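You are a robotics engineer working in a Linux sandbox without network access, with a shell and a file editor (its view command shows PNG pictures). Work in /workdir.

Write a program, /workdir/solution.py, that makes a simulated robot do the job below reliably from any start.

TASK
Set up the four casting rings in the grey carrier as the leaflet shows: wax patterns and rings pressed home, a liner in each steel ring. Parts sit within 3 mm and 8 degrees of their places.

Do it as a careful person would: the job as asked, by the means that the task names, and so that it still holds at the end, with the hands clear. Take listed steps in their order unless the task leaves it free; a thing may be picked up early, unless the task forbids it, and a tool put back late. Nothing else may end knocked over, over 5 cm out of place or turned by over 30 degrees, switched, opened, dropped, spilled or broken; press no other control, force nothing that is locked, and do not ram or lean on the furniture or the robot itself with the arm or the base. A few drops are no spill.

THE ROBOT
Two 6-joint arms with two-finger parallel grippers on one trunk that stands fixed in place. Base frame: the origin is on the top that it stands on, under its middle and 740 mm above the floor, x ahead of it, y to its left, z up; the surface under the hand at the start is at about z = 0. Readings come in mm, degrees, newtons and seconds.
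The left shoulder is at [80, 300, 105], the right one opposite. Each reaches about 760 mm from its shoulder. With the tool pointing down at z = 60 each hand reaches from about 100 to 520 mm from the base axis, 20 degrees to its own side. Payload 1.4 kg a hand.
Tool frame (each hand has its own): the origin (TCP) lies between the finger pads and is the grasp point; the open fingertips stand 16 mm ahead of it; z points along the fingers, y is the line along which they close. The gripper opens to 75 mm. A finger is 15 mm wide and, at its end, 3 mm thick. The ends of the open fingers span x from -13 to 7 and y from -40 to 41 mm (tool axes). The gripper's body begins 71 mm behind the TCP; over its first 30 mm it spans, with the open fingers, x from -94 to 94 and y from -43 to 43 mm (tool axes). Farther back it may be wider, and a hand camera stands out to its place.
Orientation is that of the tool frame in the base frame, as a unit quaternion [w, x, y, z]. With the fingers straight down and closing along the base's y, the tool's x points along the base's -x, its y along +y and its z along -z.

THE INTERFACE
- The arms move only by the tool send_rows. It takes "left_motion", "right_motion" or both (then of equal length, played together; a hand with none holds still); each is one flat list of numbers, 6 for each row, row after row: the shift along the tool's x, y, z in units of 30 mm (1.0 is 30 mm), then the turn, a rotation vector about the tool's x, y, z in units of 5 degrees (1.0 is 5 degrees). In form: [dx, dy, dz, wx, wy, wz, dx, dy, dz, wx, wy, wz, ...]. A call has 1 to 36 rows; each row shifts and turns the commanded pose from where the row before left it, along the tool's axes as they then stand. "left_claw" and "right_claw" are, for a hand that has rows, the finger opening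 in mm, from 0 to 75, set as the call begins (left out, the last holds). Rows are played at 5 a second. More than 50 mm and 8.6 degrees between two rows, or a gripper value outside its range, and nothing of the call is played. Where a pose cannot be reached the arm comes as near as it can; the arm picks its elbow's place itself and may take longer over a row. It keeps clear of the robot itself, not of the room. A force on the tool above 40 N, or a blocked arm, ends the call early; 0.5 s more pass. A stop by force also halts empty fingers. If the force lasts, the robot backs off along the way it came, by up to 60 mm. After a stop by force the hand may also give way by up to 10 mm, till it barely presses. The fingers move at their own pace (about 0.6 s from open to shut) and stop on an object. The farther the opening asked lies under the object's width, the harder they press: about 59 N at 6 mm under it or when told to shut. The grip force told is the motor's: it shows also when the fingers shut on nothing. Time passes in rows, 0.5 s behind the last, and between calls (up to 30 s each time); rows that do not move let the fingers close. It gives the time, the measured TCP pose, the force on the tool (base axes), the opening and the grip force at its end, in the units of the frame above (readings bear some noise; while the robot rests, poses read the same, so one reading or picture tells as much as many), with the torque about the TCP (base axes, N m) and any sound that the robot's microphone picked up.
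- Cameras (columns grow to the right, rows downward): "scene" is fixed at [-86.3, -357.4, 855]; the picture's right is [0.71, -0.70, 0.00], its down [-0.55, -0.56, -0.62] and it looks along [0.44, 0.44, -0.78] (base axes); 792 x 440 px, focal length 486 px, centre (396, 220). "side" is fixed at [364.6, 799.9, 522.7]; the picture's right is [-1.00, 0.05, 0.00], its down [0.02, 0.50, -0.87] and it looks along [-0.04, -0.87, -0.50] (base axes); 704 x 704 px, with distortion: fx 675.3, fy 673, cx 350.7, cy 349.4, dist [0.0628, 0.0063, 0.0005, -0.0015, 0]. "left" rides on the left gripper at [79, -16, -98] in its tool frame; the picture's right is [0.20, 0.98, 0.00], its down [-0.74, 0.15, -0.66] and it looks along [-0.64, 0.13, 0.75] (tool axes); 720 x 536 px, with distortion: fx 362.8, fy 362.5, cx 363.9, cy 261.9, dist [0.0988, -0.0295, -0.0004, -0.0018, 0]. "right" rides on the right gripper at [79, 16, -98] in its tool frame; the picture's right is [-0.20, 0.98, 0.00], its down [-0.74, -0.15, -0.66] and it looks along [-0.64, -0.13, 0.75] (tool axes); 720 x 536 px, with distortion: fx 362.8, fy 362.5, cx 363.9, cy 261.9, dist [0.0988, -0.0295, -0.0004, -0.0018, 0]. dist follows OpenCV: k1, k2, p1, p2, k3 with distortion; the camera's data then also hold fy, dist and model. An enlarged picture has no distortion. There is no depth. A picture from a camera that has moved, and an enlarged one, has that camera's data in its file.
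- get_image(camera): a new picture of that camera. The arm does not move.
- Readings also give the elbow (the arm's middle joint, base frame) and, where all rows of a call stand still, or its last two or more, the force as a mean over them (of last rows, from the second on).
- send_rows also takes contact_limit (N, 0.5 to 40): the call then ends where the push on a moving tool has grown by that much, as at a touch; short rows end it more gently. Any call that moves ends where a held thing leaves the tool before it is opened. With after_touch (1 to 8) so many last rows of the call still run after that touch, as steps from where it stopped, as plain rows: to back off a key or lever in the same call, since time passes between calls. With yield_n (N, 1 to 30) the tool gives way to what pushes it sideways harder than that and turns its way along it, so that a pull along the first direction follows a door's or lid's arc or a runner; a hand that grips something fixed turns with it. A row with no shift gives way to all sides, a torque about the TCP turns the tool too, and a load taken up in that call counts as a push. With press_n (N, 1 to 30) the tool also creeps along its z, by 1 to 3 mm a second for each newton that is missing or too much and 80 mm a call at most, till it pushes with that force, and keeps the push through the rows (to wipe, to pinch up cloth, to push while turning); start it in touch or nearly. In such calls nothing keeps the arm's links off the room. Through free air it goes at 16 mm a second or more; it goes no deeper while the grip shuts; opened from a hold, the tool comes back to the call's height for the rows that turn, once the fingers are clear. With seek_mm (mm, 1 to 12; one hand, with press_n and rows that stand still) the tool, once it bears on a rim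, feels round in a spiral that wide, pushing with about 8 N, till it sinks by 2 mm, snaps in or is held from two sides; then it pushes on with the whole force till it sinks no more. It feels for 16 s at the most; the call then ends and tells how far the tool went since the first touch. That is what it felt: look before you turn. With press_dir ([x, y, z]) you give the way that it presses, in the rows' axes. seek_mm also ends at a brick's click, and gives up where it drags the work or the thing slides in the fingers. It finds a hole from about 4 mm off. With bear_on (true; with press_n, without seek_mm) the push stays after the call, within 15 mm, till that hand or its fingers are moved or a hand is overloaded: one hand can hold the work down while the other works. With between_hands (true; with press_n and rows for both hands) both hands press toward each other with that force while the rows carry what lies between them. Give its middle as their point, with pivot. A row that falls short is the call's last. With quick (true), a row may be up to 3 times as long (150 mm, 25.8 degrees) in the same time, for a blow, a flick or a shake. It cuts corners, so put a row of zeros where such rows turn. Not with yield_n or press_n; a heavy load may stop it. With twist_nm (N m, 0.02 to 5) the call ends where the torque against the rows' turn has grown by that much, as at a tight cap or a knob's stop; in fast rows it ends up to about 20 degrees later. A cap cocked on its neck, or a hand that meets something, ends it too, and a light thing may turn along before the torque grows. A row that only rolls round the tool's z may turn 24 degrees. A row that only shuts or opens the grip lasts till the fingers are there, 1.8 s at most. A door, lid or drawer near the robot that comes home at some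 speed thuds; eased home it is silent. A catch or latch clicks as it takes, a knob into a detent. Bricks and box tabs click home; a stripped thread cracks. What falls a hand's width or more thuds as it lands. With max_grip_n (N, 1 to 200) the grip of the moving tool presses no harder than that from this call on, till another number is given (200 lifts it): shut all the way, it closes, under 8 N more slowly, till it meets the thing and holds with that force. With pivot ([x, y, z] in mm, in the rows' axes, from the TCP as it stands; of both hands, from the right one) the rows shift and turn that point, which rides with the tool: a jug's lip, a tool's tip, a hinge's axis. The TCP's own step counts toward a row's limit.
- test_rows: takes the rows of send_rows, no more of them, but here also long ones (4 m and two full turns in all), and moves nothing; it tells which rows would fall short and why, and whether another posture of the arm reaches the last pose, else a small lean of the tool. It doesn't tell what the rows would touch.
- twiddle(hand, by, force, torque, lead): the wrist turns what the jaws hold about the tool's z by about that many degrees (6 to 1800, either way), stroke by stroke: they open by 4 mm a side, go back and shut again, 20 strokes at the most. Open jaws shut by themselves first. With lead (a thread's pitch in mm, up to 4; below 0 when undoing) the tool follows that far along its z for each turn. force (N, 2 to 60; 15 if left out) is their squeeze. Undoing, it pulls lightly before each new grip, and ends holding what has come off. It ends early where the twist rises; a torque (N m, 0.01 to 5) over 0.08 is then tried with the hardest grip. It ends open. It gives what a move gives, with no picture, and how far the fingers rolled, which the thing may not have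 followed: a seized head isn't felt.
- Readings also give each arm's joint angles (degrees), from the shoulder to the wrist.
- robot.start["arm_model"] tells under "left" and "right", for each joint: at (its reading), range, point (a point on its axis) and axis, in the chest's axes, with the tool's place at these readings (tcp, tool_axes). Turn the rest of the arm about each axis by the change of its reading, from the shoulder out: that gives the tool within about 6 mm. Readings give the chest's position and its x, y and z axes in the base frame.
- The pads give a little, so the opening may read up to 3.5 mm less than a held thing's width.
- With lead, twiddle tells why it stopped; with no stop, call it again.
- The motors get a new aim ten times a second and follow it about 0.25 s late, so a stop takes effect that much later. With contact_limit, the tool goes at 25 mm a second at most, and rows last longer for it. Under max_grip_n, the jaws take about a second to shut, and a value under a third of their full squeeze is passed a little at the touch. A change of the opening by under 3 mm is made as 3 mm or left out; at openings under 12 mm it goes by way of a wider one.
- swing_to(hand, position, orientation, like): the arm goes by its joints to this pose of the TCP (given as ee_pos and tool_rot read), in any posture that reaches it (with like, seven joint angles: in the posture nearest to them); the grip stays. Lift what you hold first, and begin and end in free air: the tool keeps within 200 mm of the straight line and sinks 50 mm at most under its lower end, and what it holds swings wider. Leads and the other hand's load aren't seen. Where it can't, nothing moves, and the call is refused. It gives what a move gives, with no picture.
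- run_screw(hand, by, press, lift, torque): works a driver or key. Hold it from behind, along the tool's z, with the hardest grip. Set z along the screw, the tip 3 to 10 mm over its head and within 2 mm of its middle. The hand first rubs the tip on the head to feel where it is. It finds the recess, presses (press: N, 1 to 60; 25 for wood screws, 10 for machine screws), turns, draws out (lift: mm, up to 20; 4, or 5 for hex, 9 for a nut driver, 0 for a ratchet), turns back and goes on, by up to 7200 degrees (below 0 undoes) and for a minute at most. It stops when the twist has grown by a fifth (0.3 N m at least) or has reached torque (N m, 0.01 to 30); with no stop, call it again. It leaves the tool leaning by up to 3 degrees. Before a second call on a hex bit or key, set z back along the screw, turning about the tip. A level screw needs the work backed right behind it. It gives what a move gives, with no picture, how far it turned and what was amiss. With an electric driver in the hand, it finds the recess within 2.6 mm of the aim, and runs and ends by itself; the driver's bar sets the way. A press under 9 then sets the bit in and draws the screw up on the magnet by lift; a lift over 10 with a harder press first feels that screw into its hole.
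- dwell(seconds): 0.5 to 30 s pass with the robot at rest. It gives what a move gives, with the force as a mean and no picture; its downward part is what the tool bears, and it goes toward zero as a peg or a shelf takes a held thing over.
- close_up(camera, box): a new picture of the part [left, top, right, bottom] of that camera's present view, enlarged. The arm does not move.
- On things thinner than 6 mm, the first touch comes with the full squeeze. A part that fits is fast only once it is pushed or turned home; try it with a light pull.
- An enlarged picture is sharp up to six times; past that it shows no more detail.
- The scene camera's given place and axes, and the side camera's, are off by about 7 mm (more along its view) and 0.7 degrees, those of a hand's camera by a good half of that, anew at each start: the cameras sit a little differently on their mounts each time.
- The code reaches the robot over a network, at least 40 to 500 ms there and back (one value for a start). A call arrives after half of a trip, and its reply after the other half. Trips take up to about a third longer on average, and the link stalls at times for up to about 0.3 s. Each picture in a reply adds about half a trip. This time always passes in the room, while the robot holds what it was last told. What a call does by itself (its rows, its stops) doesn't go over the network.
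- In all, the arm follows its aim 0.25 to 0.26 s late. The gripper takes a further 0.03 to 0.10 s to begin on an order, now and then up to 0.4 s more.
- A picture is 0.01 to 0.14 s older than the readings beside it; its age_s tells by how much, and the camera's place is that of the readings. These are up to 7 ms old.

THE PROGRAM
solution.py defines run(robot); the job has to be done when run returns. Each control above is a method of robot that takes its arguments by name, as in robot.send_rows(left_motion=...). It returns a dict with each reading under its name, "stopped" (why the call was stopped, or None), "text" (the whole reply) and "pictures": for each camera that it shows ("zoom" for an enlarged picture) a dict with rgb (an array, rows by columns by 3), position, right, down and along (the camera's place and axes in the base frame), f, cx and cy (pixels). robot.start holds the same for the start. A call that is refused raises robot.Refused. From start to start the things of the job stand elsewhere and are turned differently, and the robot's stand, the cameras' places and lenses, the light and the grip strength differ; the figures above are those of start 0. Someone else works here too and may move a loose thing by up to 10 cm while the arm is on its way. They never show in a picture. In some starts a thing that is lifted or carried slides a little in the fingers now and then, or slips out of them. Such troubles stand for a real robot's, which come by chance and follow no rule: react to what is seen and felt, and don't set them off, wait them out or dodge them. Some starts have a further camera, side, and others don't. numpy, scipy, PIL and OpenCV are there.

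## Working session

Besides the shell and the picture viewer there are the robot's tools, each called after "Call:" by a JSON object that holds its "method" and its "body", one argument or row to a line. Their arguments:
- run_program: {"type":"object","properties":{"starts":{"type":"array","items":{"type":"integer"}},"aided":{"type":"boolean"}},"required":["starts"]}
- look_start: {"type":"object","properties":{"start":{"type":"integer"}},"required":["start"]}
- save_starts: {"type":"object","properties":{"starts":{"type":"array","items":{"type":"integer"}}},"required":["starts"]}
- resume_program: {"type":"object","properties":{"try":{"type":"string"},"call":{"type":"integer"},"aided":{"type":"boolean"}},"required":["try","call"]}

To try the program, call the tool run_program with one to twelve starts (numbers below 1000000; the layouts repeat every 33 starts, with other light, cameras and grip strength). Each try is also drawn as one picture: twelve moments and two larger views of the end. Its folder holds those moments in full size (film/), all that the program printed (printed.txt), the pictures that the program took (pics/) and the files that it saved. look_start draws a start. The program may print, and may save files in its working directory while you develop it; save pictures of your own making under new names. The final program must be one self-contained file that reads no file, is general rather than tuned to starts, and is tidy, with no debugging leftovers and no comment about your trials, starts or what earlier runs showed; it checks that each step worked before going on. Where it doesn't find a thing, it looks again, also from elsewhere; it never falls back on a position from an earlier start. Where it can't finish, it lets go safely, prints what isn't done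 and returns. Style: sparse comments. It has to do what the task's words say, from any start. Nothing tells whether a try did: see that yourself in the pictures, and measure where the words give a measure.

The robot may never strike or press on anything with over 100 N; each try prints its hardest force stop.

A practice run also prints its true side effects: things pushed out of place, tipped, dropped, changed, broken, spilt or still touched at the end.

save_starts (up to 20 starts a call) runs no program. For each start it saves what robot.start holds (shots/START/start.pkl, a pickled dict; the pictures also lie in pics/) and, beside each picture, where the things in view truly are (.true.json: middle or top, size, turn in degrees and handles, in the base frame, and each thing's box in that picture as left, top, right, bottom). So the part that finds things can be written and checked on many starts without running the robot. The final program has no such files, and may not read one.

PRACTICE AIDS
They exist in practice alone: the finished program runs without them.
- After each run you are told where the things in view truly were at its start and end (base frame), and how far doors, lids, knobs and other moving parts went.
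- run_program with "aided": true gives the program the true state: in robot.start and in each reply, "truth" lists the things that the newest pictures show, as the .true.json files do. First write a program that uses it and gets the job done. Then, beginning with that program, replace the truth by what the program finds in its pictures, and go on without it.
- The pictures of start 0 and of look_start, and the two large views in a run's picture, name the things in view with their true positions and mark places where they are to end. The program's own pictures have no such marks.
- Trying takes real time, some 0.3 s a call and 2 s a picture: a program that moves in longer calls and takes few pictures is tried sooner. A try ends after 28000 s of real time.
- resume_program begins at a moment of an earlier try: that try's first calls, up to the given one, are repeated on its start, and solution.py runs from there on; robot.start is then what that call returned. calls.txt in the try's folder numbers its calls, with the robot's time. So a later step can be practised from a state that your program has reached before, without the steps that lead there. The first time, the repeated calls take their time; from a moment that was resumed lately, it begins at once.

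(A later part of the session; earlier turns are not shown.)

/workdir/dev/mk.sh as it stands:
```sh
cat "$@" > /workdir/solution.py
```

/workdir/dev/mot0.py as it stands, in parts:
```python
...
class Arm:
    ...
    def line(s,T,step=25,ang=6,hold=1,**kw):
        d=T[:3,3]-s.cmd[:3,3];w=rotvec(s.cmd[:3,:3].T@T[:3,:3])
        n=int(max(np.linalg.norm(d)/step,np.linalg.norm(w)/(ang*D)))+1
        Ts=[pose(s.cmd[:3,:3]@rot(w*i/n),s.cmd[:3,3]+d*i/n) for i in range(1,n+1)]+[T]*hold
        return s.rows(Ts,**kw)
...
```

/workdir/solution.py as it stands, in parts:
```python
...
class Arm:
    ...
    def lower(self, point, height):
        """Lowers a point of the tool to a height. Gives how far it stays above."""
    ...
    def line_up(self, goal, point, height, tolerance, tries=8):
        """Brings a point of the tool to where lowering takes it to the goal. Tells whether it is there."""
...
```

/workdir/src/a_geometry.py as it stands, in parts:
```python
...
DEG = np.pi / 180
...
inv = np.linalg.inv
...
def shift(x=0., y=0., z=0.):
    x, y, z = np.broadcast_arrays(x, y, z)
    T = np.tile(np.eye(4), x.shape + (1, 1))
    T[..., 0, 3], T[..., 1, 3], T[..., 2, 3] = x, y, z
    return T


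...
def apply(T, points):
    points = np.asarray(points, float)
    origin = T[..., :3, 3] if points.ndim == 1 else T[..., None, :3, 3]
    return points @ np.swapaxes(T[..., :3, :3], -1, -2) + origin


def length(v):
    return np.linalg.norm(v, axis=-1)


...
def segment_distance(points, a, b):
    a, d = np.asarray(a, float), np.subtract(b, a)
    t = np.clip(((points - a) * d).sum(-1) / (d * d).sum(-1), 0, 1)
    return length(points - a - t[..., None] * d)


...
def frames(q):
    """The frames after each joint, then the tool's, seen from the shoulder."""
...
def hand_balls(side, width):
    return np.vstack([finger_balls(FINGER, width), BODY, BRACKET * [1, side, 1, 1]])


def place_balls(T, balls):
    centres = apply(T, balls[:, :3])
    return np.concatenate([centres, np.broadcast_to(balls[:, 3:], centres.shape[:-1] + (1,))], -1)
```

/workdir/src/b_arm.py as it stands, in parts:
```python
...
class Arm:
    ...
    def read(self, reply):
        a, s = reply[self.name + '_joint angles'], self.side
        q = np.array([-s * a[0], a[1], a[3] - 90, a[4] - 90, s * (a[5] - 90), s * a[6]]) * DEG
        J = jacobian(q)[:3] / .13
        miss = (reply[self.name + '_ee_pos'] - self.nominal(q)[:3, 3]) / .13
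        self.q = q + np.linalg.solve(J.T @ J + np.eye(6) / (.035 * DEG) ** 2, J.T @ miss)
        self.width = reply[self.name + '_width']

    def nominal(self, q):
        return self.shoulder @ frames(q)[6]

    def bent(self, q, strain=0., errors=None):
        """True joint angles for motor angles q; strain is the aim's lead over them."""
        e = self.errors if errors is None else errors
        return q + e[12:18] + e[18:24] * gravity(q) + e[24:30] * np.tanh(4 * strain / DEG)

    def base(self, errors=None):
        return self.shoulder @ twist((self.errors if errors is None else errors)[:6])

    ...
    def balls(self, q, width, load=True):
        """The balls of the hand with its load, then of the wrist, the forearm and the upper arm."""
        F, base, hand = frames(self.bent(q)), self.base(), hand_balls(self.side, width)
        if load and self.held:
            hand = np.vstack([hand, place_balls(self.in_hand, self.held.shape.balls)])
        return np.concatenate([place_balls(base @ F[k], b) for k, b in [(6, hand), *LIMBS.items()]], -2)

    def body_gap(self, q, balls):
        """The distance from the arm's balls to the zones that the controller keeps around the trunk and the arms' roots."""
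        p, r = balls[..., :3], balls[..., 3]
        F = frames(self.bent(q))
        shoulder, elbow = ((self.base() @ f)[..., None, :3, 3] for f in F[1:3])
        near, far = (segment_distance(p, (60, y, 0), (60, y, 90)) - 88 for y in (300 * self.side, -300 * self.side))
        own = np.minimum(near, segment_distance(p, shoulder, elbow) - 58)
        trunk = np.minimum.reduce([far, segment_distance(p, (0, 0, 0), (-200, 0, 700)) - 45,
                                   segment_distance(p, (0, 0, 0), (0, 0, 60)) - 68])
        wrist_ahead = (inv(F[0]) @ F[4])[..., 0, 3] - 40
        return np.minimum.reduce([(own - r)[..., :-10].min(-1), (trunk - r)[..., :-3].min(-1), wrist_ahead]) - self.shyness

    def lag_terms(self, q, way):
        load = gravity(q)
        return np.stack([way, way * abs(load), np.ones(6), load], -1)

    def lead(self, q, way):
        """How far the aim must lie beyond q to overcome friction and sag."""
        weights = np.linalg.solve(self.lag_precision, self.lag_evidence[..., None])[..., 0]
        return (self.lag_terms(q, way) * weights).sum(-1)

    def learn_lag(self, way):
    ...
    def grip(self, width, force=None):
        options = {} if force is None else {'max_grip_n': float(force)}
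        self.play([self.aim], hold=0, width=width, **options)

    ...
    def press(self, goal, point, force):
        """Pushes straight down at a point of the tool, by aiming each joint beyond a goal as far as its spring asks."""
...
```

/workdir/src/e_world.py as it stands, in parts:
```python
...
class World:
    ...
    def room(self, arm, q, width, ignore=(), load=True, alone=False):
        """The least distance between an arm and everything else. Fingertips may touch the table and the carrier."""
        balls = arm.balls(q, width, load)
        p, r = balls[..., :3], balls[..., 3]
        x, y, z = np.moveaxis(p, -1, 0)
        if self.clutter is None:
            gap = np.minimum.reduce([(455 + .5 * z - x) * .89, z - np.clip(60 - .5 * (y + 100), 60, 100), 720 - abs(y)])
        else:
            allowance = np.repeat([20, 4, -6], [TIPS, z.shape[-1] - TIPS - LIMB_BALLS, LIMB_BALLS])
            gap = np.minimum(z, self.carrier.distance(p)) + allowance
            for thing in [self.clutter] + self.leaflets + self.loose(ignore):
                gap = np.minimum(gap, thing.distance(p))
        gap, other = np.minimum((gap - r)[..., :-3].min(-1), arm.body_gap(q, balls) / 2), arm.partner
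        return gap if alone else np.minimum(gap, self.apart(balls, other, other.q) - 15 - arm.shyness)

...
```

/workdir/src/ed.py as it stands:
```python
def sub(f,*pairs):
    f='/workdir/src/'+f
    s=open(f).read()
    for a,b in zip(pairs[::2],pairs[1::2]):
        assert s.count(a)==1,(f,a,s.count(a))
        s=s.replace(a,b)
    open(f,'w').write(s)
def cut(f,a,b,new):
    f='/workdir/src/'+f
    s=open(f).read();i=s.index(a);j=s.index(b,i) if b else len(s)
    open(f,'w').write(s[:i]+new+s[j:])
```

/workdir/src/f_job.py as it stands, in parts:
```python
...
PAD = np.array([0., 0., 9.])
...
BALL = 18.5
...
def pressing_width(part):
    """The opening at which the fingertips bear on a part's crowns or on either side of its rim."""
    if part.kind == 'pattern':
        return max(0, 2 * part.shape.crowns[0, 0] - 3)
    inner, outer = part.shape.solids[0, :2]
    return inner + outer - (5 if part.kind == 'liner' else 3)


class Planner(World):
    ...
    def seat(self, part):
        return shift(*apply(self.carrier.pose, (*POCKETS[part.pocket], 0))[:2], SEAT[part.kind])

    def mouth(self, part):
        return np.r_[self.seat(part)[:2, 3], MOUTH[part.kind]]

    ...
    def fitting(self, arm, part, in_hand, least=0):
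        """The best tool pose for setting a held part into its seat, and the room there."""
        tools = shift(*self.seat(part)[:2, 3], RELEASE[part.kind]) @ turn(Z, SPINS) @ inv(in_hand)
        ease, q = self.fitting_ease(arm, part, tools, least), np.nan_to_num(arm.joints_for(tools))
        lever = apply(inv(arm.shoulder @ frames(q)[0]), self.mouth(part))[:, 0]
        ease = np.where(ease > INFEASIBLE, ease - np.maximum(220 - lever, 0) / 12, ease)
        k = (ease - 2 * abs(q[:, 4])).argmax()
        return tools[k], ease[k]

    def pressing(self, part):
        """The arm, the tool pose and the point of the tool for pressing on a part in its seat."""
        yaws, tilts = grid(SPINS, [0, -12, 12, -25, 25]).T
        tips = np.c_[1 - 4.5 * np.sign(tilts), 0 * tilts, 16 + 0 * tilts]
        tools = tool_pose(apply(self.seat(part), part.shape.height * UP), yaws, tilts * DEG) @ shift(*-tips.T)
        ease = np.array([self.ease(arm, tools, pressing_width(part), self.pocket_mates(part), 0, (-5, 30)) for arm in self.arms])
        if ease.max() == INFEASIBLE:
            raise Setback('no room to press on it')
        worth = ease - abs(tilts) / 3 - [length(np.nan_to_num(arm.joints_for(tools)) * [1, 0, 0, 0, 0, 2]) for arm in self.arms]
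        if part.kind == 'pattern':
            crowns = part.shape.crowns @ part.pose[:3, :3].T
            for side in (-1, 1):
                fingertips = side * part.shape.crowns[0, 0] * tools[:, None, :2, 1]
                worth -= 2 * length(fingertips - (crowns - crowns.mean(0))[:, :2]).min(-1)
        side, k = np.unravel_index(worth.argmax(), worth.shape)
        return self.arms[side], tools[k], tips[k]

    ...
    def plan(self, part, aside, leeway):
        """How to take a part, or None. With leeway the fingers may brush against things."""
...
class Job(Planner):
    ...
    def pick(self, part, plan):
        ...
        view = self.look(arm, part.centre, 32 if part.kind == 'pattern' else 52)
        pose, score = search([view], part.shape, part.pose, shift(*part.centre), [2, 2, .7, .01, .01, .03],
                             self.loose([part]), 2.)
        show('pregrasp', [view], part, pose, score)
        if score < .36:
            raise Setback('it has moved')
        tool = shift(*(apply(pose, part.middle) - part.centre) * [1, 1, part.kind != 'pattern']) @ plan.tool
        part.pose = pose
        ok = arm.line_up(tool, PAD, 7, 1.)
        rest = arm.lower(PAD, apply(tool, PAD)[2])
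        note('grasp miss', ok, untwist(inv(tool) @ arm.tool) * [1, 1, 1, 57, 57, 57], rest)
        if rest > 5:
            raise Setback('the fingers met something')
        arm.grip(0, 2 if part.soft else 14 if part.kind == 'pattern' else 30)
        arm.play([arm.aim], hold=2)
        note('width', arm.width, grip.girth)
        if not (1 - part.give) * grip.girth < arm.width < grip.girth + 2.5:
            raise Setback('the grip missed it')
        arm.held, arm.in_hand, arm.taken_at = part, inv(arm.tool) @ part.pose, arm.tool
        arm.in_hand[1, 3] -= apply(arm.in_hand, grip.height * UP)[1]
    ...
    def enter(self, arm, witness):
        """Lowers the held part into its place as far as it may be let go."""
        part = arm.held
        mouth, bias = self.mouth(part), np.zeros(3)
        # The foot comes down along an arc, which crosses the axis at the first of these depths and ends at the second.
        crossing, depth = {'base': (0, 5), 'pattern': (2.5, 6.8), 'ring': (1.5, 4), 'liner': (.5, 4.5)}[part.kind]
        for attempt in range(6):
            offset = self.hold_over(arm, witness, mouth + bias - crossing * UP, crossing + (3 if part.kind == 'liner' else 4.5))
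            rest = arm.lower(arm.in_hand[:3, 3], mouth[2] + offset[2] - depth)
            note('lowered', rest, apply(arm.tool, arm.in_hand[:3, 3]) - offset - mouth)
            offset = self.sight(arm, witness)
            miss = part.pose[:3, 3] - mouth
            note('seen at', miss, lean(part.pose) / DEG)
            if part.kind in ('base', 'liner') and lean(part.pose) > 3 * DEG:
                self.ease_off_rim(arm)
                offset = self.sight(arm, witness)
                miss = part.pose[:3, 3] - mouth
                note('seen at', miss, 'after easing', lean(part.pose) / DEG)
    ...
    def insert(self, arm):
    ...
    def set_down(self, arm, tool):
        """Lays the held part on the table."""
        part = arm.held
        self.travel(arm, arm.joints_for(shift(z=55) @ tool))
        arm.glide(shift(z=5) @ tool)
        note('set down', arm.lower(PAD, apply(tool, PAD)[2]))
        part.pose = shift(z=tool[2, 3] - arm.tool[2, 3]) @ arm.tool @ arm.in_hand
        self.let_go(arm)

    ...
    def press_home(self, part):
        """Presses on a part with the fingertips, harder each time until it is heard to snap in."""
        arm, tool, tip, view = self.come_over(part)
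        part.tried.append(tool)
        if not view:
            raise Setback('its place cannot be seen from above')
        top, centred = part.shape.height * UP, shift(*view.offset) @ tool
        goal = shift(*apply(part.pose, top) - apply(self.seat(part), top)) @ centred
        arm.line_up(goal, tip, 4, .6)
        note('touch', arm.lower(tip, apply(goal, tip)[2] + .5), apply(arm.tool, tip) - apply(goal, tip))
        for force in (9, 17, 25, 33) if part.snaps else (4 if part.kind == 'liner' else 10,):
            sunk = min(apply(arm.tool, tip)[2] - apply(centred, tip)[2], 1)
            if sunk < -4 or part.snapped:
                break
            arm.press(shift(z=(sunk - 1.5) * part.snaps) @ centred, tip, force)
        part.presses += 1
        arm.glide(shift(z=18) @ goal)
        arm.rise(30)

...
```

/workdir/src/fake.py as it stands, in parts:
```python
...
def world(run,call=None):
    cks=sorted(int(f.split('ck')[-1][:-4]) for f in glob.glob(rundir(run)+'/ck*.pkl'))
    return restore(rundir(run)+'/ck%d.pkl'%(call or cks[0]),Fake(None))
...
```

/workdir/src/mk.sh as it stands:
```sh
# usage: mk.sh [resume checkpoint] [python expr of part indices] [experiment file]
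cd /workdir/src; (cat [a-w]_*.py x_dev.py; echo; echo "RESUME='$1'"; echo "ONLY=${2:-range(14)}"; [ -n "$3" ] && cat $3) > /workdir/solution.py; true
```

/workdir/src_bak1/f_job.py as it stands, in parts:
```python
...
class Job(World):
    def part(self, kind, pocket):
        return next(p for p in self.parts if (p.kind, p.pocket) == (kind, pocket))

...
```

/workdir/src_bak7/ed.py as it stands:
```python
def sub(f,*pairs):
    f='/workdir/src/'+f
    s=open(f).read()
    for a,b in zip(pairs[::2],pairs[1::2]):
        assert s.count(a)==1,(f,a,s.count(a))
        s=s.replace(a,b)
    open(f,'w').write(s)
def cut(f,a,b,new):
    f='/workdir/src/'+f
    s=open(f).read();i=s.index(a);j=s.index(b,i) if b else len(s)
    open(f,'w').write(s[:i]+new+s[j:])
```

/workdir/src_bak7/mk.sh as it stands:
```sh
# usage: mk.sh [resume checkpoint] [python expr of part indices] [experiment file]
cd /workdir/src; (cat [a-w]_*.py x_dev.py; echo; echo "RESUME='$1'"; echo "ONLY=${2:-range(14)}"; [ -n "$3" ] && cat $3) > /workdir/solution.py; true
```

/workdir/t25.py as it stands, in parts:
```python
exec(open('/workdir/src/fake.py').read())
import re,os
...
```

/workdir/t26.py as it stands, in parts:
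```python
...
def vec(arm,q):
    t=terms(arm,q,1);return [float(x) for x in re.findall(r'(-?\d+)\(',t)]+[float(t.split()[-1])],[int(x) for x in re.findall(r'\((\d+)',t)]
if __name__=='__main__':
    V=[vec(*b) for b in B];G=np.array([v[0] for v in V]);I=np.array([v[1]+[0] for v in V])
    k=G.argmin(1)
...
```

```bash
cd /workdir; cat > t27.py <<'E'
exec(open('/workdir/t26.py').read().split("if __name__=='__main__':\n    V")[0])
import matplotlib
E
python3 -c "import matplotlib" ; cat > t27.py <<'E'
exec(open('/workdir/t26.py').read().split("if __name__=='__main__':\n    V")[0])
# where does the root's axis lie in the tool frame at the boundary?
rows=[]
for arm,q in B:
    v,i=vec(arm,q);k=int(np.argmin(v))
    if k>1:continue
    b=arm.balls(q,40,False)[i[0]];F=frames(q);p=apply(inv(arm.shoulder@F[0]),b[:3])
    rows.append((arm.side,v[0],v[1],i[0],b[2],np.arctan2(b[1]*arm.side-300,b[0]-60)/DEG,np.arctan2(p[1],p[0])/DEG*arm.side,q[1]/DEG))
R=np.array(rows)
im=np.full((1000,1500,3),255,np.uint8)
def plot(x,y,c,ox,oy,xr,t):
    cv2.putText(im,t+str(xr),(ox+5,oy+20),0,.6,(0,0,0),1);cv2.line(im,(ox,oy+250),(ox+490,oy+250),(0,0,0));cv2.rectangle(im,(ox,oy),(ox+490,oy+490),(0,0,0))
    for a,b,k in zip(x,y,c):cv2.circle(im,(int(ox+(a-xr[0])/(xr[1]-xr[0])*490),int(oy+250-b*7)),3,(255,0,0) if k<24 else (0,160,0) if k<52 else (0,0,255) if k<75 else (255,0,255),-1)
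plot(R[:,4],R[:,1],R[:,3],0,0,(0,260),'z');plot(R[:,5],R[:,1],R[:,3],500,0,(-180,180),'azimuth base');plot(R[:,6],R[:,1],R[:,3],1000,0,(-90,90),'azimuth link1')
plot(R[:,7],R[:,1],R[:,3],0,500,(-70,50),'shoulder');plot(R[:,2],R[:,1],R[:,3],500,500,(-30,70),'upper');plot(R[:,3],R[:,1],R[:,3],1000,500,(0,80),'ball')
cv2.imwrite('m2.png',im)
E
python3 t27.py
```

```text
Counter({'none': 779, ("the arm would meet the robot's body", True): 565, ('the arm would meet the other arm', True): 65, ("the arm would meet the robot's body", False): 63, ('the arm would meet the other arm', False): 28})Traceback (most recent call last):
  File "<string>", line 1, in <module>
    import matplotlib
ModuleNotFoundError: No module named 'matplotlib'
```

View /workdir/m2.png

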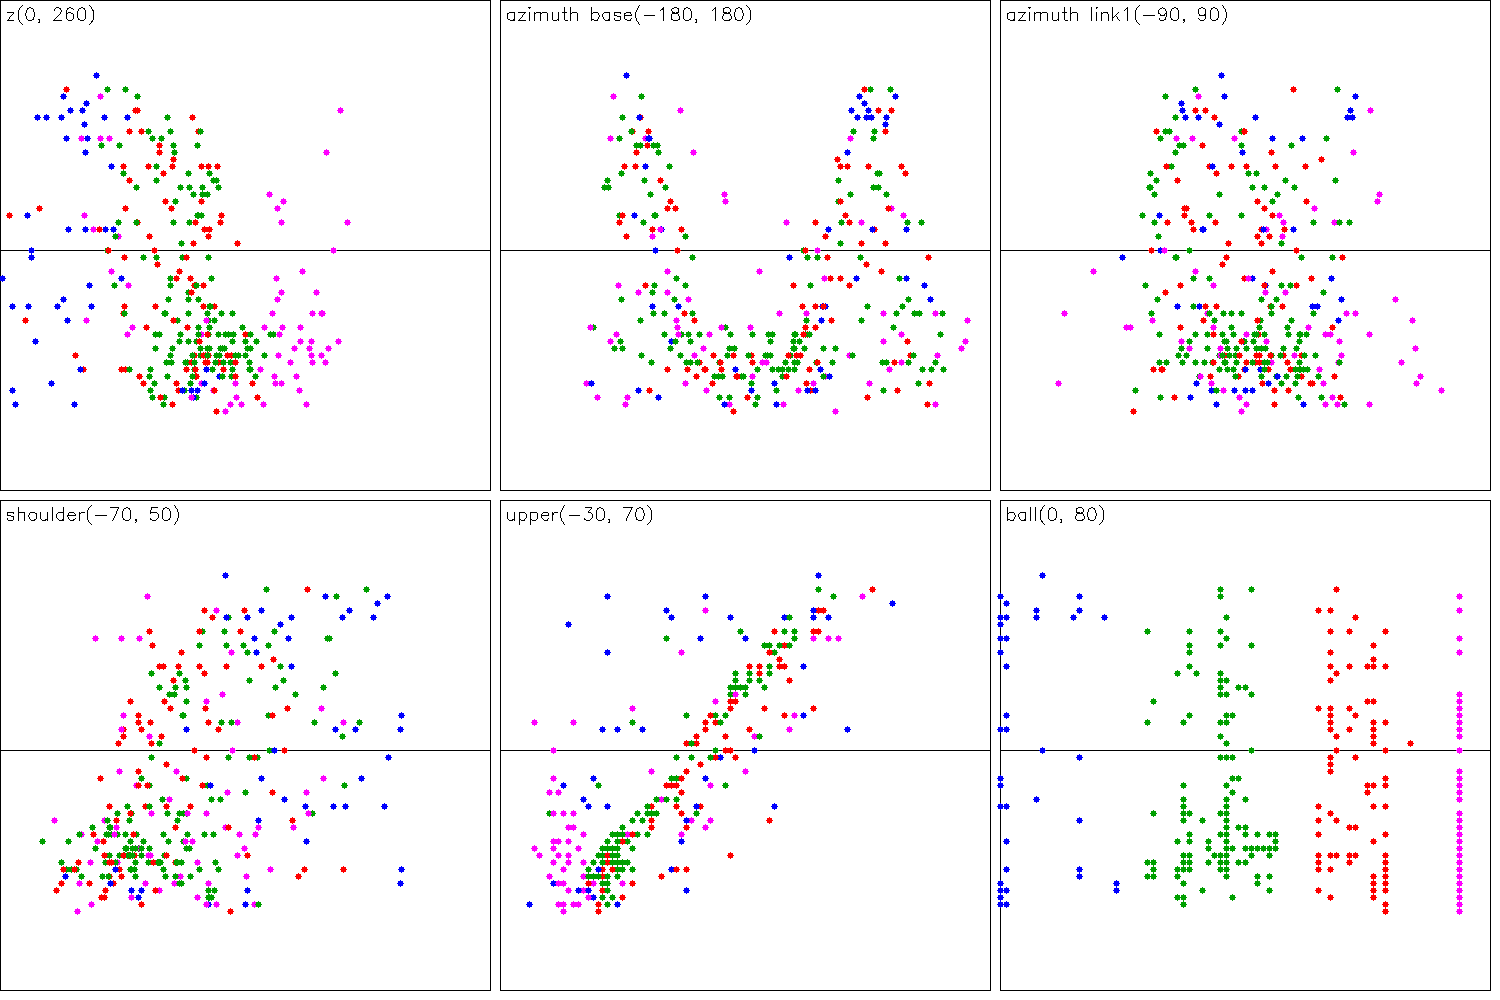

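```bash
cd /workdir; cat > t28.py <<'E'
exec(open('/workdir/t26.py').read().split("if __name__=='__main__':\n    V")[0])
def pack(L):
    b=np.array([a.balls(q,40,False)*[1,a.side,1,1] for a,q in L])
    s=np.array([[(a.shoulder@f)[:3,3]*[1,a.side,1] for f in frames(q)[1:3]] for a,q in L])
    return b,s
PB,PO=pack(B),pack(OK)
def gaps(x,P):
    b,s=P;p,r=b[...,:3],b[...,3]
    near,far=(segment_distance(p,(x[0],y-x[1],x[2]),(x[0],y+x[1],x[2]))-x[3]-r for y in (300,-300))
    up=segment_distance(p,s[:,:1],s[:,1:])-x[4]-r
    mast=segment_distance(p,(x[5],0,0),(x[6],0,700))-x[7]-r
    foot=segment_distance(p,(x[8],0,0),(x[8],0,x[9]))-x[10]-r
    hub=length(p-[60,300,x[11]])-x[12]-r
    return np.stack([near[:,:-10].min(1),up[:,:-10].min(1),far[:,:-3].min(1),mast[:,:-3].min(1),foot[:,:-3].min(1),hub[:,:-10].min(1)],-1)
x0=np.array([60,60,35,65,48,0,-200,35,0,60,52,95,65.])
res=least_squares(lambda x:np.r_[gaps(x,PB).min(1),np.minimum(gaps(x,PO).min(1),0),(x-x0)*.1],x0,loss='soft_l1',f_scale=3)
x=res.x;print(x);G=gaps(x,PB);k=G.argmin(1)
for j,n in enumerate(('near','upper','far','mast','foot','hub')):
    if (k==j).any():print(n,(k==j).sum(),np.percentile(G[k==j,j],[2,10,50,90,98,100]))
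print('ok',np.percentile(gaps(x,PO).min(1),[0,2,10,50]))
E
python3 t28.py
```

```text
Counter({'none': 779, ("the arm would meet the robot's body", True): 565, ('the arm would meet the other arm', True): 65, ("the arm would meet the robot's body", False): 63, ('the arm would meet the other arm', False): 28})
[  63.83   78.5    39.     36.42   36.57   37.29 -221.05   15.52   -0.56   54.82   50.32   91.98   68.83]
near 198 [-11.18  -5.46   0.09   5.93   8.77  10.68]
upper 17 [-2.09 -1.36  2.24  4.94  5.74  6.07]
far 43 [-11.59  -4.57   1.98   6.9   11.29  11.32]
mast 94 [-9.04 -4.76  0.78  7.37 10.49 11.87]
foot 76 [-5.84 -2.41  1.28  6.96  8.21  9.51]
hub 137 [-4.22 -1.97  2.47  6.02  7.15  9.62]
ok [-19.81  -6.3   -3.08   4.38]
```

```bash
cd /workdir; cat > e1.py <<'E'
import sys;sys.path.insert(0,'/workdir/src')
from ed import *
sub('b_arm.py','''        near, far = (segment_distance(p, (60, y, 0), (60, y, 90)) - 88 for y in (300 * self.side, -300 * self.side))
        own = np.minimum(near, segment_distance(p, shoulder, elbow) - 58)
''','''        near, far = (np.minimum(segment_distance(p, (64, y - 79, 39), (64, y + 79, 39)) - 54, length(p - (60, y, 92)) - 84)
                     for y in (300 * self.side, -300 * self.side))
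        own = np.minimum(near, segment_distance(p, shoulder, elbow) - 54)
''')
sub('f_job.py',"return max(0, 2 * part.shape.crowns[0, 0] - 3)","return max(0, 2 * part.shape.crowns[0, 0] - 4)",
'''            for side in (-1, 1):
                fingertips = side * part.shape.crowns[0, 0] * tools[:, None, :2, 1]
                worth -= 2 * length(fingertips - (crowns - crowns.mean(0))[:, :2]).min(-1)
''','''            fingertips = np.multiply.outer([-1, 1], part.shape.crowns[0, 0] * tools[:, None, :2, 1])
            worth -= 4 * length(fingertips - (crowns - crowns.mean(0))[:, :2]).min((0, 2))
''',
'''        for force in (9, 17, 25, 33) if part.snaps else (4 if part.kind == 'liner' else 10,):
            sunk = min(apply(arm.tool, tip)[2] - apply(centred, tip)[2], 1)
            if sunk < -4 or part.snapped:
                break
            arm.press(shift(z=(sunk - 1.5) * part.snaps) @ centred, tip, force)
''','''        track = []
        for force in (9, 17, 25, 33) if part.snaps else (4 if part.kind == 'liner' else 10,):
            track.append(apply(arm.tool, tip) - apply(centred, tip))
            sunk, slid = min(track[-1][2], 1), length((track[-1] - track[:2][-1])[:2])
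            if sunk < -4 or slid > 4.5 or part.snapped:
                break
            arm.press(shift(z=(sunk - 1.5) * part.snaps) @ centred, tip, force)
''')
E
python3 e1.py; sed -i "s/print('     from',terms(arm,a,1)).*/print('   gap',*['%.0f'%arm.body_gap(q,arm.balls(q,40,False)) for q in (a,b)])/" t25.py; python3 t25.py | grep gap | tr '\n' ' '
```

```text
   gap -11 -27    gap -9 -22    gap -10 -22    gap -21 -25    gap 8 -10    gap 8 -8    gap 5 -13    gap -7 -9    gap 3 -3    gap -9 -9    gap 3 -5    gap -1 -4    gap 10 -31    gap -21 -34    gap 156 -24    gap -22 -30    gap 156 -25    gap -21 -29    gap -10 -23 
```

```bash
cd /workdir; cat > t29.py <<'E'
exec(open('/workdir/src/fake.py').read())
import time
cv2.setNumThreads(1)
def note(*a):pass
for run in sys.argv[1:]:
    w=world(run);out=[]
    for p in w.parts:
        for a in w.arms:a.subject=p
        if p.pose is not None:
            pl=w.plan(p,False,0) or w.plan(p,False,4)
            out.append('%s%s:%s'%(p.pocket[0],p.kind[0],'NONE' if not pl else '%.0f%s%s%s'%(pl.worth,pl.arm.name[0],'m'*(pl.move is not None),'b'*(pl.grip.height==BALL))))
        p.pose,p.placed=w.seat(p),True
    print(run,*out,flush=True)
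E
(python3 t29.py 037_start142 037_start41 035_start88 > o0.txt &  python3 t29.py 037_start47 037_start157 034_start73 > o1.txt; wait); cat o0.txt o1.txt; for r in 037_start142 037_start41 035_start88 037_start47 037_start157 034_start73; do echo $r $(grep '] plan' runs/$r/log.txt | sed -E 's/.*plan (.)[a-z]* [a-z]* (.)[a-z]* worth (\S+) (.).*(True|False).*/\1\2:\3\4\5/; s/False//; s/True/m/'); done
```

```text
037_start142 rb:19l gb:14l yb:20l bb:13l rp:11lm gp:14lm yp:20l bp:15lm rr:15rm gr:15lm yr:17l br:11l rl:13l bl:14l
037_start41 rb:20l gb:20l yb:11l bb:20l rp:17l gp:14lm yp:NONE bp:20l rr:20l gr:19l yr:12l br:20l rl:17l bl:14l
035_start88 rb:20l gb:18l yb:20l bb:20l rp:13lm gp:-29lmb yp:-2lm bp:15lm rr:13lm gr:15l yr:14l br:20l rl:17l bl:17l
037_start47 rb:16l gb:20l yb:10l bb:19l rp:11lm gp:13lm yp:19l bp:14lm rr:1rm gr:15lm yr:20l br:17l rl:10l bl:17l
037_start157 rb:14l gb:17l yb:20l bb:20l rp:15lm gp:-11lm yp:15lm bp:-5lmb rr:14lm gr:13l yr:20l br:20l rl:-9lm bl:17l
034_start73 rb:18r gb:20l yb:20l bb:18r rp:11lm gp:15rm yp:19l bp:15lm rr:17l gr:14rm yr:17r br:17l rl:NONE bl:14r
037_start142 rb:18.9l gb:14.0l yb:19.9l bb:11.1l rp:13.2l gp:15.8l yp:19.2l bp:15.0lm bp:20.0r sr:15.0rm sr:17.2r gr:14.1lm gr:19.1l yr:17.0l lr:14.4l sl:12.8l ll:14.0r
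037_start41 rb:20.0l gb:19.9l yb:13.2l bb:19.9l rp:15.0lm rp:20.0l gp:15.0lm gp:20.0l yp:3.2lm yp:2.1rm bp:14.8l yp:1.4lm yp:-3.4rm yp:-18.1lm yp:-11.4lm yp:19.6l sr:20.0l gr:20.0l yr:12.0l lr:19.8l sl:17.0l ll:14.0l ll:14.0l
035_start88 rb:11.8l rb:0.4l gb:18.0l yb:16.9l bb:20.0l rb:8.2l rp:12.6lm rp:17.8l bp:0.0lm yp:15.0lm gp:-27.4lm gp:10.9l yp:20.0l bp:15.0rm bp:20.0l sr:13.3lm sr:18.2l gr:14.1l yr:14.0l lr:20.0l sl:17.0l ll:17.0l
037_start47 rb:16.0l gb:20.0l yb:18.7l bb:20.0l rp:12.1lm rp:20.0r gp:12.7lm gp:17.4l yp:18.5l bp:15.0lm bp:9.8lm bp:17.1l sr:0.2rm sr:18.1r gr:13.2lm gr:17.3r yr:20.0l lr:18.9l sl:9.7l ll:17.0l
037_start157 rb:14.0l gb:17.1l gb:17.1l yb:20.0l bb:20.0l rp:14.6lm rp:15.0lm rp:20.0l gp:-10.1l gp:8.9lm gp:13.9l yp:14.5l bp:-21.0lm bp:18.5l sr:15.0lm sr:20.0l gr:14.0l yr:20.0l lr:20.0l sl:-10.1lm sl:17.0l ll:17.0l
034_start73 rb:18.0l gb:20.0l yb:20.0l bb:18.1r rp:12.0lm rp:20.0l gp:15.0rm gp:20.0l yp:18.6l bp:14.9lm bp:19.6l sr:15.8l gr:14.2rm gr:14.4r yr:17.0r lr:17.0l lr:5.4r lr:-4.3r lr:-4.0lm lr:-18.0rm lr:-13.7lm lr:-26.3rm lr:20.0r sl:14.0r ll:14.0r
```

```bash
cd /workdir; cat > e1.py <<'E'
import sys;sys.path.insert(0,'/workdir/src')
from ed import *
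cut('b_arm.py','''    def body_gap(self, q, balls):''','''    def lag_terms(''','''    def body_gap(self, q, balls):
        """The distance from the arm's balls to the trunk, the arms' roots and its own upper arm."""
        p, r = balls[..., :3], balls[..., 3]
        F = frames(self.bent(q))
        shoulder, elbow = ((self.base() @ f)[..., None, :3, 3] for f in F[1:3])
        near, far = (segment_distance(p, (60, y, 0), (60, y, 90)) - 66 for y in (300 * self.side, -300 * self.side))
        own = np.minimum(near, segment_distance(p, shoulder, elbow) - 56)
        trunk = np.minimum.reduce([far, segment_distance(p, (0, 0, 0), (-200, 0, 700)) - 45,
                                   segment_distance(p, (0, 0, 0), (0, 0, 60)) - 68])
        wrist_ahead = (inv(F[0]) @ F[4])[..., 0, 3] - 40
        return np.minimum.reduce([(own - r)[..., :-10].min(-1), (trunk - r)[..., :-3].min(-1), wrist_ahead])

    def zone_gap(self, q, width):
        """The distance from the hand, as the controller reckons it, to the zones that it keeps round the arms' roots."""
        balls = place_balls(self.nominal(q), hand_balls(self.side, width))
        p = balls[..., :3]
        p[..., 1] = abs(p[..., 1])
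        gap = np.minimum(segment_distance(p, (64, 221, 39), (64, 379, 39)) - 46, length(p - (60, 300, 92)) - 78)
        return (gap - balls[..., 3]).min(-1)

''')
sub('e_world.py','''        gap, other = np.minimum((gap - r)[..., :-3].min(-1), arm.body_gap(q, balls) / 2), arm.partner
''','''        body = np.minimum(arm.body_gap(q, balls), arm.zone_gap(q, width)) - arm.shyness
        gap, other = np.minimum((gap - r)[..., :-3].min(-1), body / 2), arm.partner
''')
E
python3 e1.py; sed -i "s/'%.0f'%arm.body_gap(q,arm.balls(q,40,False))/'%.0f'%arm.zone_gap(q,40)/" t25.py; python3 t25.py | grep gap | tr '\n' ' '; (python3 t29.py 037_start142 037_start41 > o0.txt &  python3 t29.py 037_start47 034_start73 > o1.txt; wait); echo; cat o0.txt o1.txt
```

```text
   gap -7 -20    gap -5 -17    gap -7 -17    gap -6 -11    gap 17 -1    gap 17 1    gap 8 -7    gap 3 0    gap 9 -1    gap -8 -9    gap 1 -9    gap -3 -8    gap 14 -25    gap -11 -26    gap 192 -10    gap -10 -22    gap 167 -11    gap -11 -23    gap -5 -20 
037_start142 rb:19l gb:14l yb:20l bb:12l rp:11lm gp:14lm yp:20l bp:15lm rr:15rm gr:15lm yr:17l br:7l rl:13l bl:14l
037_start41 rb:20l gb:20l yb:13l bb:20l rp:17l gp:14lm yp:-7rmb bp:20l rr:20l gr:19l yr:14l br:20l rl:17l bl:14l
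037_start47 rb:16l gb:20l yb:14l bb:19l rp:11lm gp:13lm yp:19l bp:12lm rr:3rm gr:15lm yr:20l br:17l rl:10l bl:17l
034_start73 rb:18r gb:20l yb:20l bb:18r rp:12lm gp:15rm yp:19l bp:15lm rr:17l gr:14rm yr:17r br:17l rl:NONE bl:14r
```

```bash
cd /workdir; grep -E 'found|== small ring liner' -A2 runs/034_start73/log.txt | cut -c1-1200 | head -12
```

```text
[137] found [('red sprue base', array([131.1,  17.3,  11.3]), 0), ('green sprue base', array([329.2, 148.9,  11.5]), 0), ('yellow sprue base', array([203.6, 247.7,  11.4]), 0), ('blue sprue base', array([ 225.9, -144.8,   11.2]), 0), ('red wax pattern', array([195. , -58. ,   2.6]), 3), ('green wax pattern', array([393. , -22. ,   2.6]), 3), ('yellow wax pattern', array([444. ,  71. ,   5.7]), 3), ('blue wax pattern', array([363. , 317. ,   7.3]), 3), ('small steel ring', array([ 364.6, -199.2,   16.9]), 1), ('green silicone ring', array([ 214.4, -257.6,   20. ]), 0), ('yellow silicone ring', array([ 318.7, -115.9,   27.4]), 0), ('large steel ring', array([133.8, -66.7,  27.7]), 1), ('small ring liner', array([  86.2, -373.9,   14.7]), 0), ('large ring liner', array([ 451.4, -111.2,   24.8]), 1)]
[137] map [292.7  12.2]
[137] ===== red sprue base t=446 cpu=111 rss=485
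--
[1104] found [('large steel ring', array([  60.9, -141.8,   24.3]), 3)]
[1110] #238 inspect share 0.70 [  61.5 -141.    24.8] 89.9
[1110] plan large steel ring worth 5.4 right tilt 40 roll 12 False Grip(height=36, girth=np.float64(50.0), opening=np.float64(68.0)) 0
--
[1221] found [('large steel ring', array([  59.9, -142.1,   24.6]), 2)]
[1227] #245 inspect share 0.68 [  61.7 -141.4   24.4] 89.79
[1227] plan large steel ring worth -18.0 right tilt 33 roll 13 True Grip(height=36, girth=np.float64(50.0), opening=np.float64(59.0)) 0
--
```

```bash
cd /workdir; cat > e1.py <<'E'
import sys;sys.path.insert(0,'/workdir/src')
from ed import *
sub('f_job.py','''        note('set down', arm.lower(PAD, apply(tool, PAD)[2]))
''','''        arm.lower(PAD, apply(tool, PAD)[2])
        note('set down', (apply(arm.tool, PAD) - apply(tool, PAD))[2])
''','''        note('touch', arm.lower(tip, apply(goal, tip)[2] + .5), apply(arm.tool, tip) - apply(goal, tip))
''','''        arm.lower(tip, apply(goal, tip)[2] + .5)
        note('touch', apply(arm.tool, tip) - apply(goal, tip))
''','''            rest = arm.lower(arm.in_hand[:3, 3], mouth[2] + offset[2] - depth)
            note('lowered', rest, ''','''            arm.lower(arm.in_hand[:3, 3], mouth[2] + offset[2] - depth)
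            note('lowered', ''','''        for attempt in range(6):
            offset = self.hold_over''','''        for _ in range(6):
            offset = self.hold_over''',
'''        ok = arm.line_up(tool, PAD, 7, 1.)
''','''        arm.line_up(tool, PAD, 7, 1.)
''',"note('grasp miss', ok, ","note('grasp miss', ")
E
python3 e1.py; sh src/mk.sh ""; python3 -c "
import ast;ast.parse(open('solution.py').read())"; cat > rep.sh <<'E'
for d in /workdir/runs/$1*; do echo "== $d"; cat $d/printed.txt; grep -E 'SETBACK|END|!!.*stopped|refused|free hands|cannot insp|short|jammed' $d/log.txt | cut -c1-${2:-170}; done
E
rm -rf runs/015* runs/016* runs/017* runs/018* runs/019* runs/030* runs/031* runs/032*; df -h . | tail -1
```

```text
/dev/vda        252G   20G   62G  25% /
```

Call:
{"method": "run_program", "body": {
  "starts": [48,49,50,51,52,53]
}}

```text
start 48: the program ran to its end; ended at 2424 s after 1377 calls; force stops 0; side effects: none; picture: runs/039_start48/film.png
truly, at the start (base frame, mm): ring carrier middle [243.0, 4.0, 7.0], turned 76.0 degrees; red sprue base middle [260.0, 136.0, 11.0], turned -8.0 degrees; small ring liner middle [230.0, -234.0, 25.0], turned -13.0 degrees; green sprue base middle [296.0, 294.0, 11.0], turned 2.0 degrees; yellow sprue base middle [147.0, 202.0, 11.0], turned 51.0 degrees; blue sprue base middle [90.0, 51.0, 11.0], turned 97.0 degrees; large ring liner middle [526.0, -257.0, 25.0], turned 120.0 degrees; red wax pattern middle [353.0, 319.0, 4.0], turned -123.0 degrees; small steel ring middle [241.0, -146.0, 17.0], turned -98.0 degrees; green wax pattern middle [450.0, 309.0, 4.0], turned 121.0 degrees; green silicone ring middle [426.0, -105.0, 20.0], turned 106.0 degrees; yellow wax pattern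 middle [559.0, 293.0, 6.0], turned 42.0 degrees; yellow silicone ring middle [354.0, -200.0, 27.0], turned 24.0 degrees; blue wax pattern middle [355.0, 215.0, 7.0], turned -21.0 degrees; large steel ring middle [422.0, -18.0, 27.0], turned 80.0 degrees; green post middle [442.0, -338.0, 53.0], turned -90.0 degrees
truly, at the end (base frame, mm): ring carrier middle [243.0, 4.0, 7.0], turned 76.0 degrees; red sprue base middle [269.0, -41.0, 19.0], turned -102.0 degrees; small ring liner middle [269.0, -41.0, 39.0], turned 96.0 degrees; green sprue base middle [286.0, 31.0, 19.0], turned -99.0 degrees; yellow sprue base middle [202.0, -23.0, 19.0], turned 72.0 degrees; blue sprue base middle [219.0, 48.0, 19.0], turned -75.0 degrees; large ring liner middle [218.0, 48.0, 39.0], turned -179.0 degrees; red wax pattern middle [269.0, -41.0, 38.0], turned -162.0 degrees; small steel ring middle [269.0, -41.0, 41.0], turned -88.0 degrees; green wax pattern middle [287.0, 32.0, 38.0], turned 43.0 degrees; green silicone ring middle [286.0, 31.0, 41.0], turned 69.0 degrees; yellow wax pattern middle [201.0, -22.0, 38.0], turned 166.0 degrees; yellow silicone ring middle [202.0, -23.0, 41.0], turned -10.0 degrees; blue wax pattern middle [219.0, 48.0, 38.0], turned -23.0 degrees; large steel ring middle [219.0, 48.0, 41.0], turned 179.0 degrees; black mounting plate middle [249.0, -450.0, 6.0], turned -90.0 degrees

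start 49: the program ran to its end; ended at 4558 s after 2127 calls; force stops 0; side effects: none; picture: runs/039_start49/film.png
truly, at the start (base frame, mm): ring carrier middle [299.0, 210.0, 7.0], turned -90.0 degrees; red sprue base middle [173.0, 362.0, 11.0], turned 110.0 degrees; small ring liner middle [320.0, 81.0, 25.0], turned 96.0 degrees; green sprue base middle [108.0, 476.0, 11.0], turned 89.0 degrees; yellow sprue base middle [418.0, 546.0, 11.0], turned -123.0 degrees; blue sprue base middle [159.0, 74.0, 11.0], turned 82.0 degrees; large ring liner middle [375.0, -68.0, 25.0], turned -38.0 degrees; red wax pattern middle [534.0, 492.0, 4.0], turned -81.0 degrees; small steel ring middle [306.0, -70.0, 17.0], turned 175.0 degrees; green wax pattern middle [315.0, 410.0, 4.0], turned 135.0 degrees; green silicone ring middle [432.0, 168.0, 20.0], turned -50.0 degrees; yellow wax pattern middle [178.0, 199.0, 6.0], turned -77.0 degrees; yellow silicone ring middle [162.0, -57.0, 27.0], turned 20.0 degrees; blue wax pattern middle [250.0, 437.0, 7.0], turned -68.0 degrees; large steel ring middle [430.0, 57.0, 27.0], turned -74.0 degrees; incisal pin middle [439.0, -237.0, 49.0], turned -90.0 degrees
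truly, at the end (base frame, mm): ring carrier middle [299.0, 210.0, 7.0], turned -90.0 degrees; red sprue base middle [263.0, 246.0, 19.0], turned -43.0 degrees; small ring liner middle [263.0, 247.0, 39.0], turned 177.0 degrees; green sprue base middle [264.0, 174.0, 19.0], turned -36.0 degrees; yellow sprue base middle [332.0, 247.0, 19.0], turned 170.0 degrees; blue sprue base middle [332.0, 173.0, 19.0], turned 133.0 degrees; red wax pattern middle [263.0, 246.0, 38.0], turned -146.0 degrees; small steel ring middle [263.0, 246.0, 41.0], turned 17.0 degrees; green wax pattern middle [263.0, 174.0, 38.0], turned 112.0 degrees; green silicone ring middle [264.0, 174.0, 41.0], turned -142.0 degrees; yellow wax pattern middle [333.0, 245.0, 38.0], turned -61.0 degrees; yellow silicone ring middle [184.0, -15.0, 27.0], turned 32.0 degrees; blue wax pattern middle [332.0, 173.0, 38.0], turned 97.0 degrees; large steel ring middle [332.0, 173.0, 41.0], turned -79.0 degrees; articulator frame middle [307.0, -375.0, 11.0], turned -90.0 degrees; purple bite record middle [250.0, -610.0, 4.0], turned -90.0 degrees
tion.py", line 2204, in work
    checkpoint(self, part)
    ~~~~~~~~~~^^^^^^^^^^^^
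  File "solution.py", line 2289, in checkpoint
    raise RuntimeError('too many calls')
RuntimeError: too many calls

start 50: the program ran to its end; ended at 1801 s after 1092 calls; force stops 0; side effects: none; picture: runs/039_start50/film.png
truly, at the start (base frame, mm): ring carrier middle [286.0, 63.0, 7.0], turned -77.0 degrees; red sprue base middle [187.0, 284.0, 11.0], turned 19.0 degrees; small ring liner middle [460.0, 20.0, 25.0], turned 163.0 degrees; green sprue base middle [231.0, 202.0, 11.0], turned -137.0 degrees; yellow sprue base middle [285.0, 361.0, 11.0], turned 130.0 degrees; blue sprue base middle [105.0, 164.0, 11.0], turned 45.0 degrees; large ring liner middle [462.0, -164.0, 25.0], turned -49.0 degrees; red wax pattern middle [316.0, 265.0, 4.0], turned 103.0 degrees; small steel ring middle [132.0, -1.0, 17.0], turned -81.0 degrees; green wax pattern middle [487.0, 86.0, 4.0], turned -133.0 degrees; green silicone ring middle [100.0, -134.0, 20.0], turned -32.0 degrees; yellow wax pattern middle [382.0, 441.0, 6.0], turned -148.0 degrees; yellow silicone ring middle [348.0, -172.0, 27.0], turned -69.0 degrees; blue wax pattern middle [527.0, 347.0, 7.0], turned 160.0 degrees; large steel ring middle [267.0, -98.0, 27.0], turned -61.0 degrees; red post middle [442.0, -290.0, 53.0], turned -90.0 degrees
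truly, at the end (base frame, mm): ring carrier middle [288.0, 62.0, 7.0], turned -77.0 degrees; red sprue base middle [244.0, 90.0, 19.0], turned -139.0 degrees; small ring liner middle [244.0, 90.0, 39.0], turned 179.0 degrees; green sprue base middle [261.0, 18.0, 19.0], turned 34.0 degrees; yellow sprue base middle [312.0, 105.0, 19.0], turned -115.0 degrees; blue sprue base middle [329.0, 34.0, 19.0], turned 147.0 degrees; large ring liner middle [329.0, 34.0, 39.0], turned -48.0 degrees; red wax pattern middle [244.0, 90.0, 38.0], turned 115.0 degrees; small steel ring middle [244.0, 90.0, 41.0], turned -157.0 degrees; green wax pattern middle [262.0, 18.0, 38.0], turned -37.0 degrees; green silicone ring middle [261.0, 18.0, 41.0], turned 179.0 degrees; yellow wax pattern middle [311.0, 104.0, 38.0], turned -98.0 degrees; yellow silicone ring middle [312.0, 105.0, 41.0], turned 95.0 degrees; blue wax pattern middle [329.0, 34.0, 38.0], turned 18.0 degrees; large steel ring middle [329.0, 34.0, 41.0], turned -14.0 degrees; black mounting plate middle [249.0, -350.0, 6.0], turned -90.0 degrees

start 51: the program ran to its end; ended at 1701 s after 1129 calls; force stops 0; side effects: none; picture: runs/039_start51/film.png
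truly, at the start (base frame, mm): ring carrier middle [289.0, 2.0, 7.0], turned 179.0 degrees; red sprue base middle [288.0, 265.0, 11.0], turned -56.0 degrees; small ring liner middle [446.0, -92.0, 25.0], turned 1.0 degrees; green sprue base middle [495.0, 276.0, 11.0], turned -176.0 degrees; yellow sprue base middle [311.0, 133.0, 11.0], turned 41.0 degrees; blue sprue base middle [142.0, 104.0, 11.0], turned 95.0 degrees; large ring liner middle [421.0, -186.0, 25.0], turned -144.0 degrees; small steel ring middle [142.0, -175.0, 17.0], turned -74.0 degrees; green wax pattern middle [130.0, 229.0, 4.0], turned 78.0 degrees; green silicone ring middle [248.0, -152.0, 20.0], turned -176.0 degrees; yellow wax pattern middle [416.0, 79.0, 6.0], turned -178.0 degrees; yellow silicone ring middle [430.0, -21.0, 27.0], turned -48.0 degrees; blue wax pattern middle [423.0, 343.0, 7.0], turned -39.0 degrees; large steel ring middle [369.0, -270.0, 27.0], turned 157.0 degrees; green post middle [442.0, -338.0, 53.0], turned -90.0 degrees; red post middle [442.0, -390.0, 53.0], turned -90.0 degrees
truly, at the end (base frame, mm): ring carrier middle [289.0, 2.0, 7.0], turned 179.0 degrees; red sprue base middle [327.0, 39.0, 19.0], turned 8.0 degrees; small ring liner middle [327.0, 39.0, 39.0], turned 1.0 degrees; green sprue base middle [252.0, 39.0, 19.0], turned 109.0 degrees; yellow sprue base middle [325.0, -32.0, 19.0], turned 8.0 degrees; blue sprue base middle [252.0, -31.0, 19.0], turned 86.0 degrees; large ring liner middle [252.0, -31.0, 39.0], turned -38.0 degrees; small steel ring middle [327.0, 39.0, 41.0], turned 92.0 degrees; green wax pattern middle [253.0, 40.0, 38.0], turned 37.0 degrees; green silicone ring middle [252.0, 39.0, 41.0], turned -108.0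 degrees; yellow wax pattern middle [327.0, -32.0, 38.0], turned 41.0 degrees; yellow silicone ring middle [325.0, -32.0, 41.0], turned 18.0 degrees; blue wax pattern middle [252.0, -31.0, 38.0], turned -6.0 degrees; large steel ring middle [252.0, -31.0, 41.0], turned 16.0 degrees; black mounting plate middle [249.0, -450.0, 6.0], turned -90.0 degrees; yellow lower model middle [253.0, -350.0, 12.0], turned -90.0 degrees

start 52: the program ran to its end; ended at 2523 s after 1442 calls; force stops 0; side effects: none; picture: runs/039_start52/film.png
truly, at the start (base frame, mm): ring carrier middle [299.0, 10.0, 7.0], turned -90.0 degrees; red sprue base middle [203.0, 201.0, 11.0], turned -92.0 degrees; small ring liner middle [186.0, -182.0, 25.0], turned 107.0 degrees; green sprue base middle [331.0, 249.0, 11.0], turned 152.0 degrees; yellow sprue base middle [271.0, 161.0, 11.0], turned 2.0 degrees; blue sprue base middle [100.0, 66.0, 11.0], turned 25.0 degrees; large ring liner middle [145.0, -111.0, 25.0], turned -51.0 degrees; red wax pattern middle [221.0, 109.0, 4.0], turned -20.0 degrees; small steel ring middle [325.0, -182.0, 17.0], turned -162.0 degrees; green wax pattern middle [524.0, 298.0, 4.0], turned -123.0 degrees; green silicone ring middle [177.0, -291.0, 20.0], turned 11.0 degrees; yellow wax pattern middle [443.0, -65.0, 6.0], turned -68.0 degrees; yellow silicone ring middle [252.0, -187.0, 27.0], turned 153.0 degrees; blue wax pattern middle [137.0, -22.0, 7.0], turned 109.0 degrees; large steel ring middle [460.0, 43.0, 27.0], turned -68.0 degrees; green post middle [442.0, -338.0, 53.0], turned -90.0 degrees
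truly, at the end (base frame, mm): ring carrier middle [299.0, 10.0, 7.0], turned -90.0 degrees; red sprue base middle [262.0, 47.0, 19.0], turned 118.0 degrees; small ring liner middle [263.0, 47.0, 39.0], turned 171.0 degrees; green sprue base middle [262.0, -27.0, 19.0], turned -49.0 degrees; yellow sprue base middle [332.0, 47.0, 19.0], turned -133.0 degrees; blue sprue base middle [332.0, -27.0, 19.0], turned -38.0 degrees; large ring liner middle [332.0, -27.0, 39.0], turned -35.0 degrees; red wax pattern middle [262.0, 47.0, 38.0], turned -120.0 degrees; small steel ring middle [262.0, 47.0, 41.0], turned -121.0 degrees; green wax pattern middle [262.0, -26.0, 38.0], turned 98.0 degrees; green silicone ring middle [262.0, -27.0, 41.0], turned -155.0 degrees; yellow wax pattern middle [331.0, 46.0, 38.0], turned -110.0 degrees; yellow silicone ring middle [332.0, 47.0, 41.0], turned -164.0 degrees; blue wax pattern middle [332.0, -27.0, 38.0], turned -1.0 degrees; large steel ring middle [332.0, -27.0, 41.0], turned -133.0 degrees; black mounting plate middle [249.0, -450.0, 6.0], turned -90.0 degrees

start 53: the program ran to its end; ended at 2294 s after 1224 calls; force stops 0; side effects: none; picture: runs/039_start53/film.png
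truly, at the start (base frame, mm): ring carrier middle [300.0, 104.0, 7.0], turned -93.0 degrees; red sprue base middle [326.0, 325.0, 11.0], turned 5.0 degrees; small ring liner middle [245.0, -117.0, 25.0], turned 124.0 degrees; green sprue base middle [441.0, 70.0, 11.0], turned 170.0 degrees; yellow sprue base middle [200.0, 390.0, 11.0], turned 166.0 degrees; blue sprue base middle [107.0, 158.0, 11.0], turned -165.0 degrees; large ring liner middle [135.0, -137.0, 25.0], turned 89.0 degrees; red wax pattern middle [337.0, -51.0, 4.0], turned -135.0 degrees; small steel ring middle [488.0, -150.0, 17.0], turned 65.0 degrees; green wax pattern middle [199.0, 156.0, 4.0], turned -144.0 degrees; green silicone ring middle [239.0, 268.0, 20.0], turned -104.0 degrees; yellow wax pattern middle [436.0, 146.0, 6.0], turned -107.0 degrees; yellow silicone ring middle [431.0, -54.0, 27.0], turned 103.0 degrees; blue wax pattern middle [312.0, 224.0, 7.0], turned 163.0 degrees; large steel ring middle [113.0, 39.0, 27.0], turned -33.0 degrees; incisal pin middle [439.0, -337.0, 49.0], turned -90.0 degrees
truly, at the end (base frame, mm): ring carrier middle [300.0, 104.0, 7.0], turned -93.0 degrees; red sprue base middle [265.0, 143.0, 19.0], turned 111.0 degrees; small ring liner middle [266.0, 143.0, 39.0], turned 107.0 degrees; green sprue base middle [262.0, 68.0, 19.0], turned 6.0 degrees; yellow sprue base middle [335.0, 139.0, 19.0], turned 53.0 degrees; blue sprue base middle [331.0, 66.0, 19.0], turned -171.0 degrees; large ring liner middle [332.0, 66.0, 39.0], turned 180.0 degrees; small steel ring middle [265.0, 143.0, 41.0], turned -141.0 degrees; green wax pattern middle [261.0, 68.0, 38.0], turned -144.0 degrees; green silicone ring middle [262.0, 68.0, 41.0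], turned 106.0 degrees; yellow wax pattern middle [335.0, 137.0, 38.0], turned -88.0 degrees; yellow silicone ring middle [335.0, 139.0, 41.0], turned -95.0 degrees; blue wax pattern middle [331.0, 66.0, 38.0], turned -5.0 degrees; large steel ring middle [331.0, 66.0, 41.0], turned 1.0 degrees; black mounting plate middle [249.0, -350.0, 6.0], turned -90.0 degrees; articulator frame middle [307.0, -475.0, 11.0], turned -90.0 degrees
```

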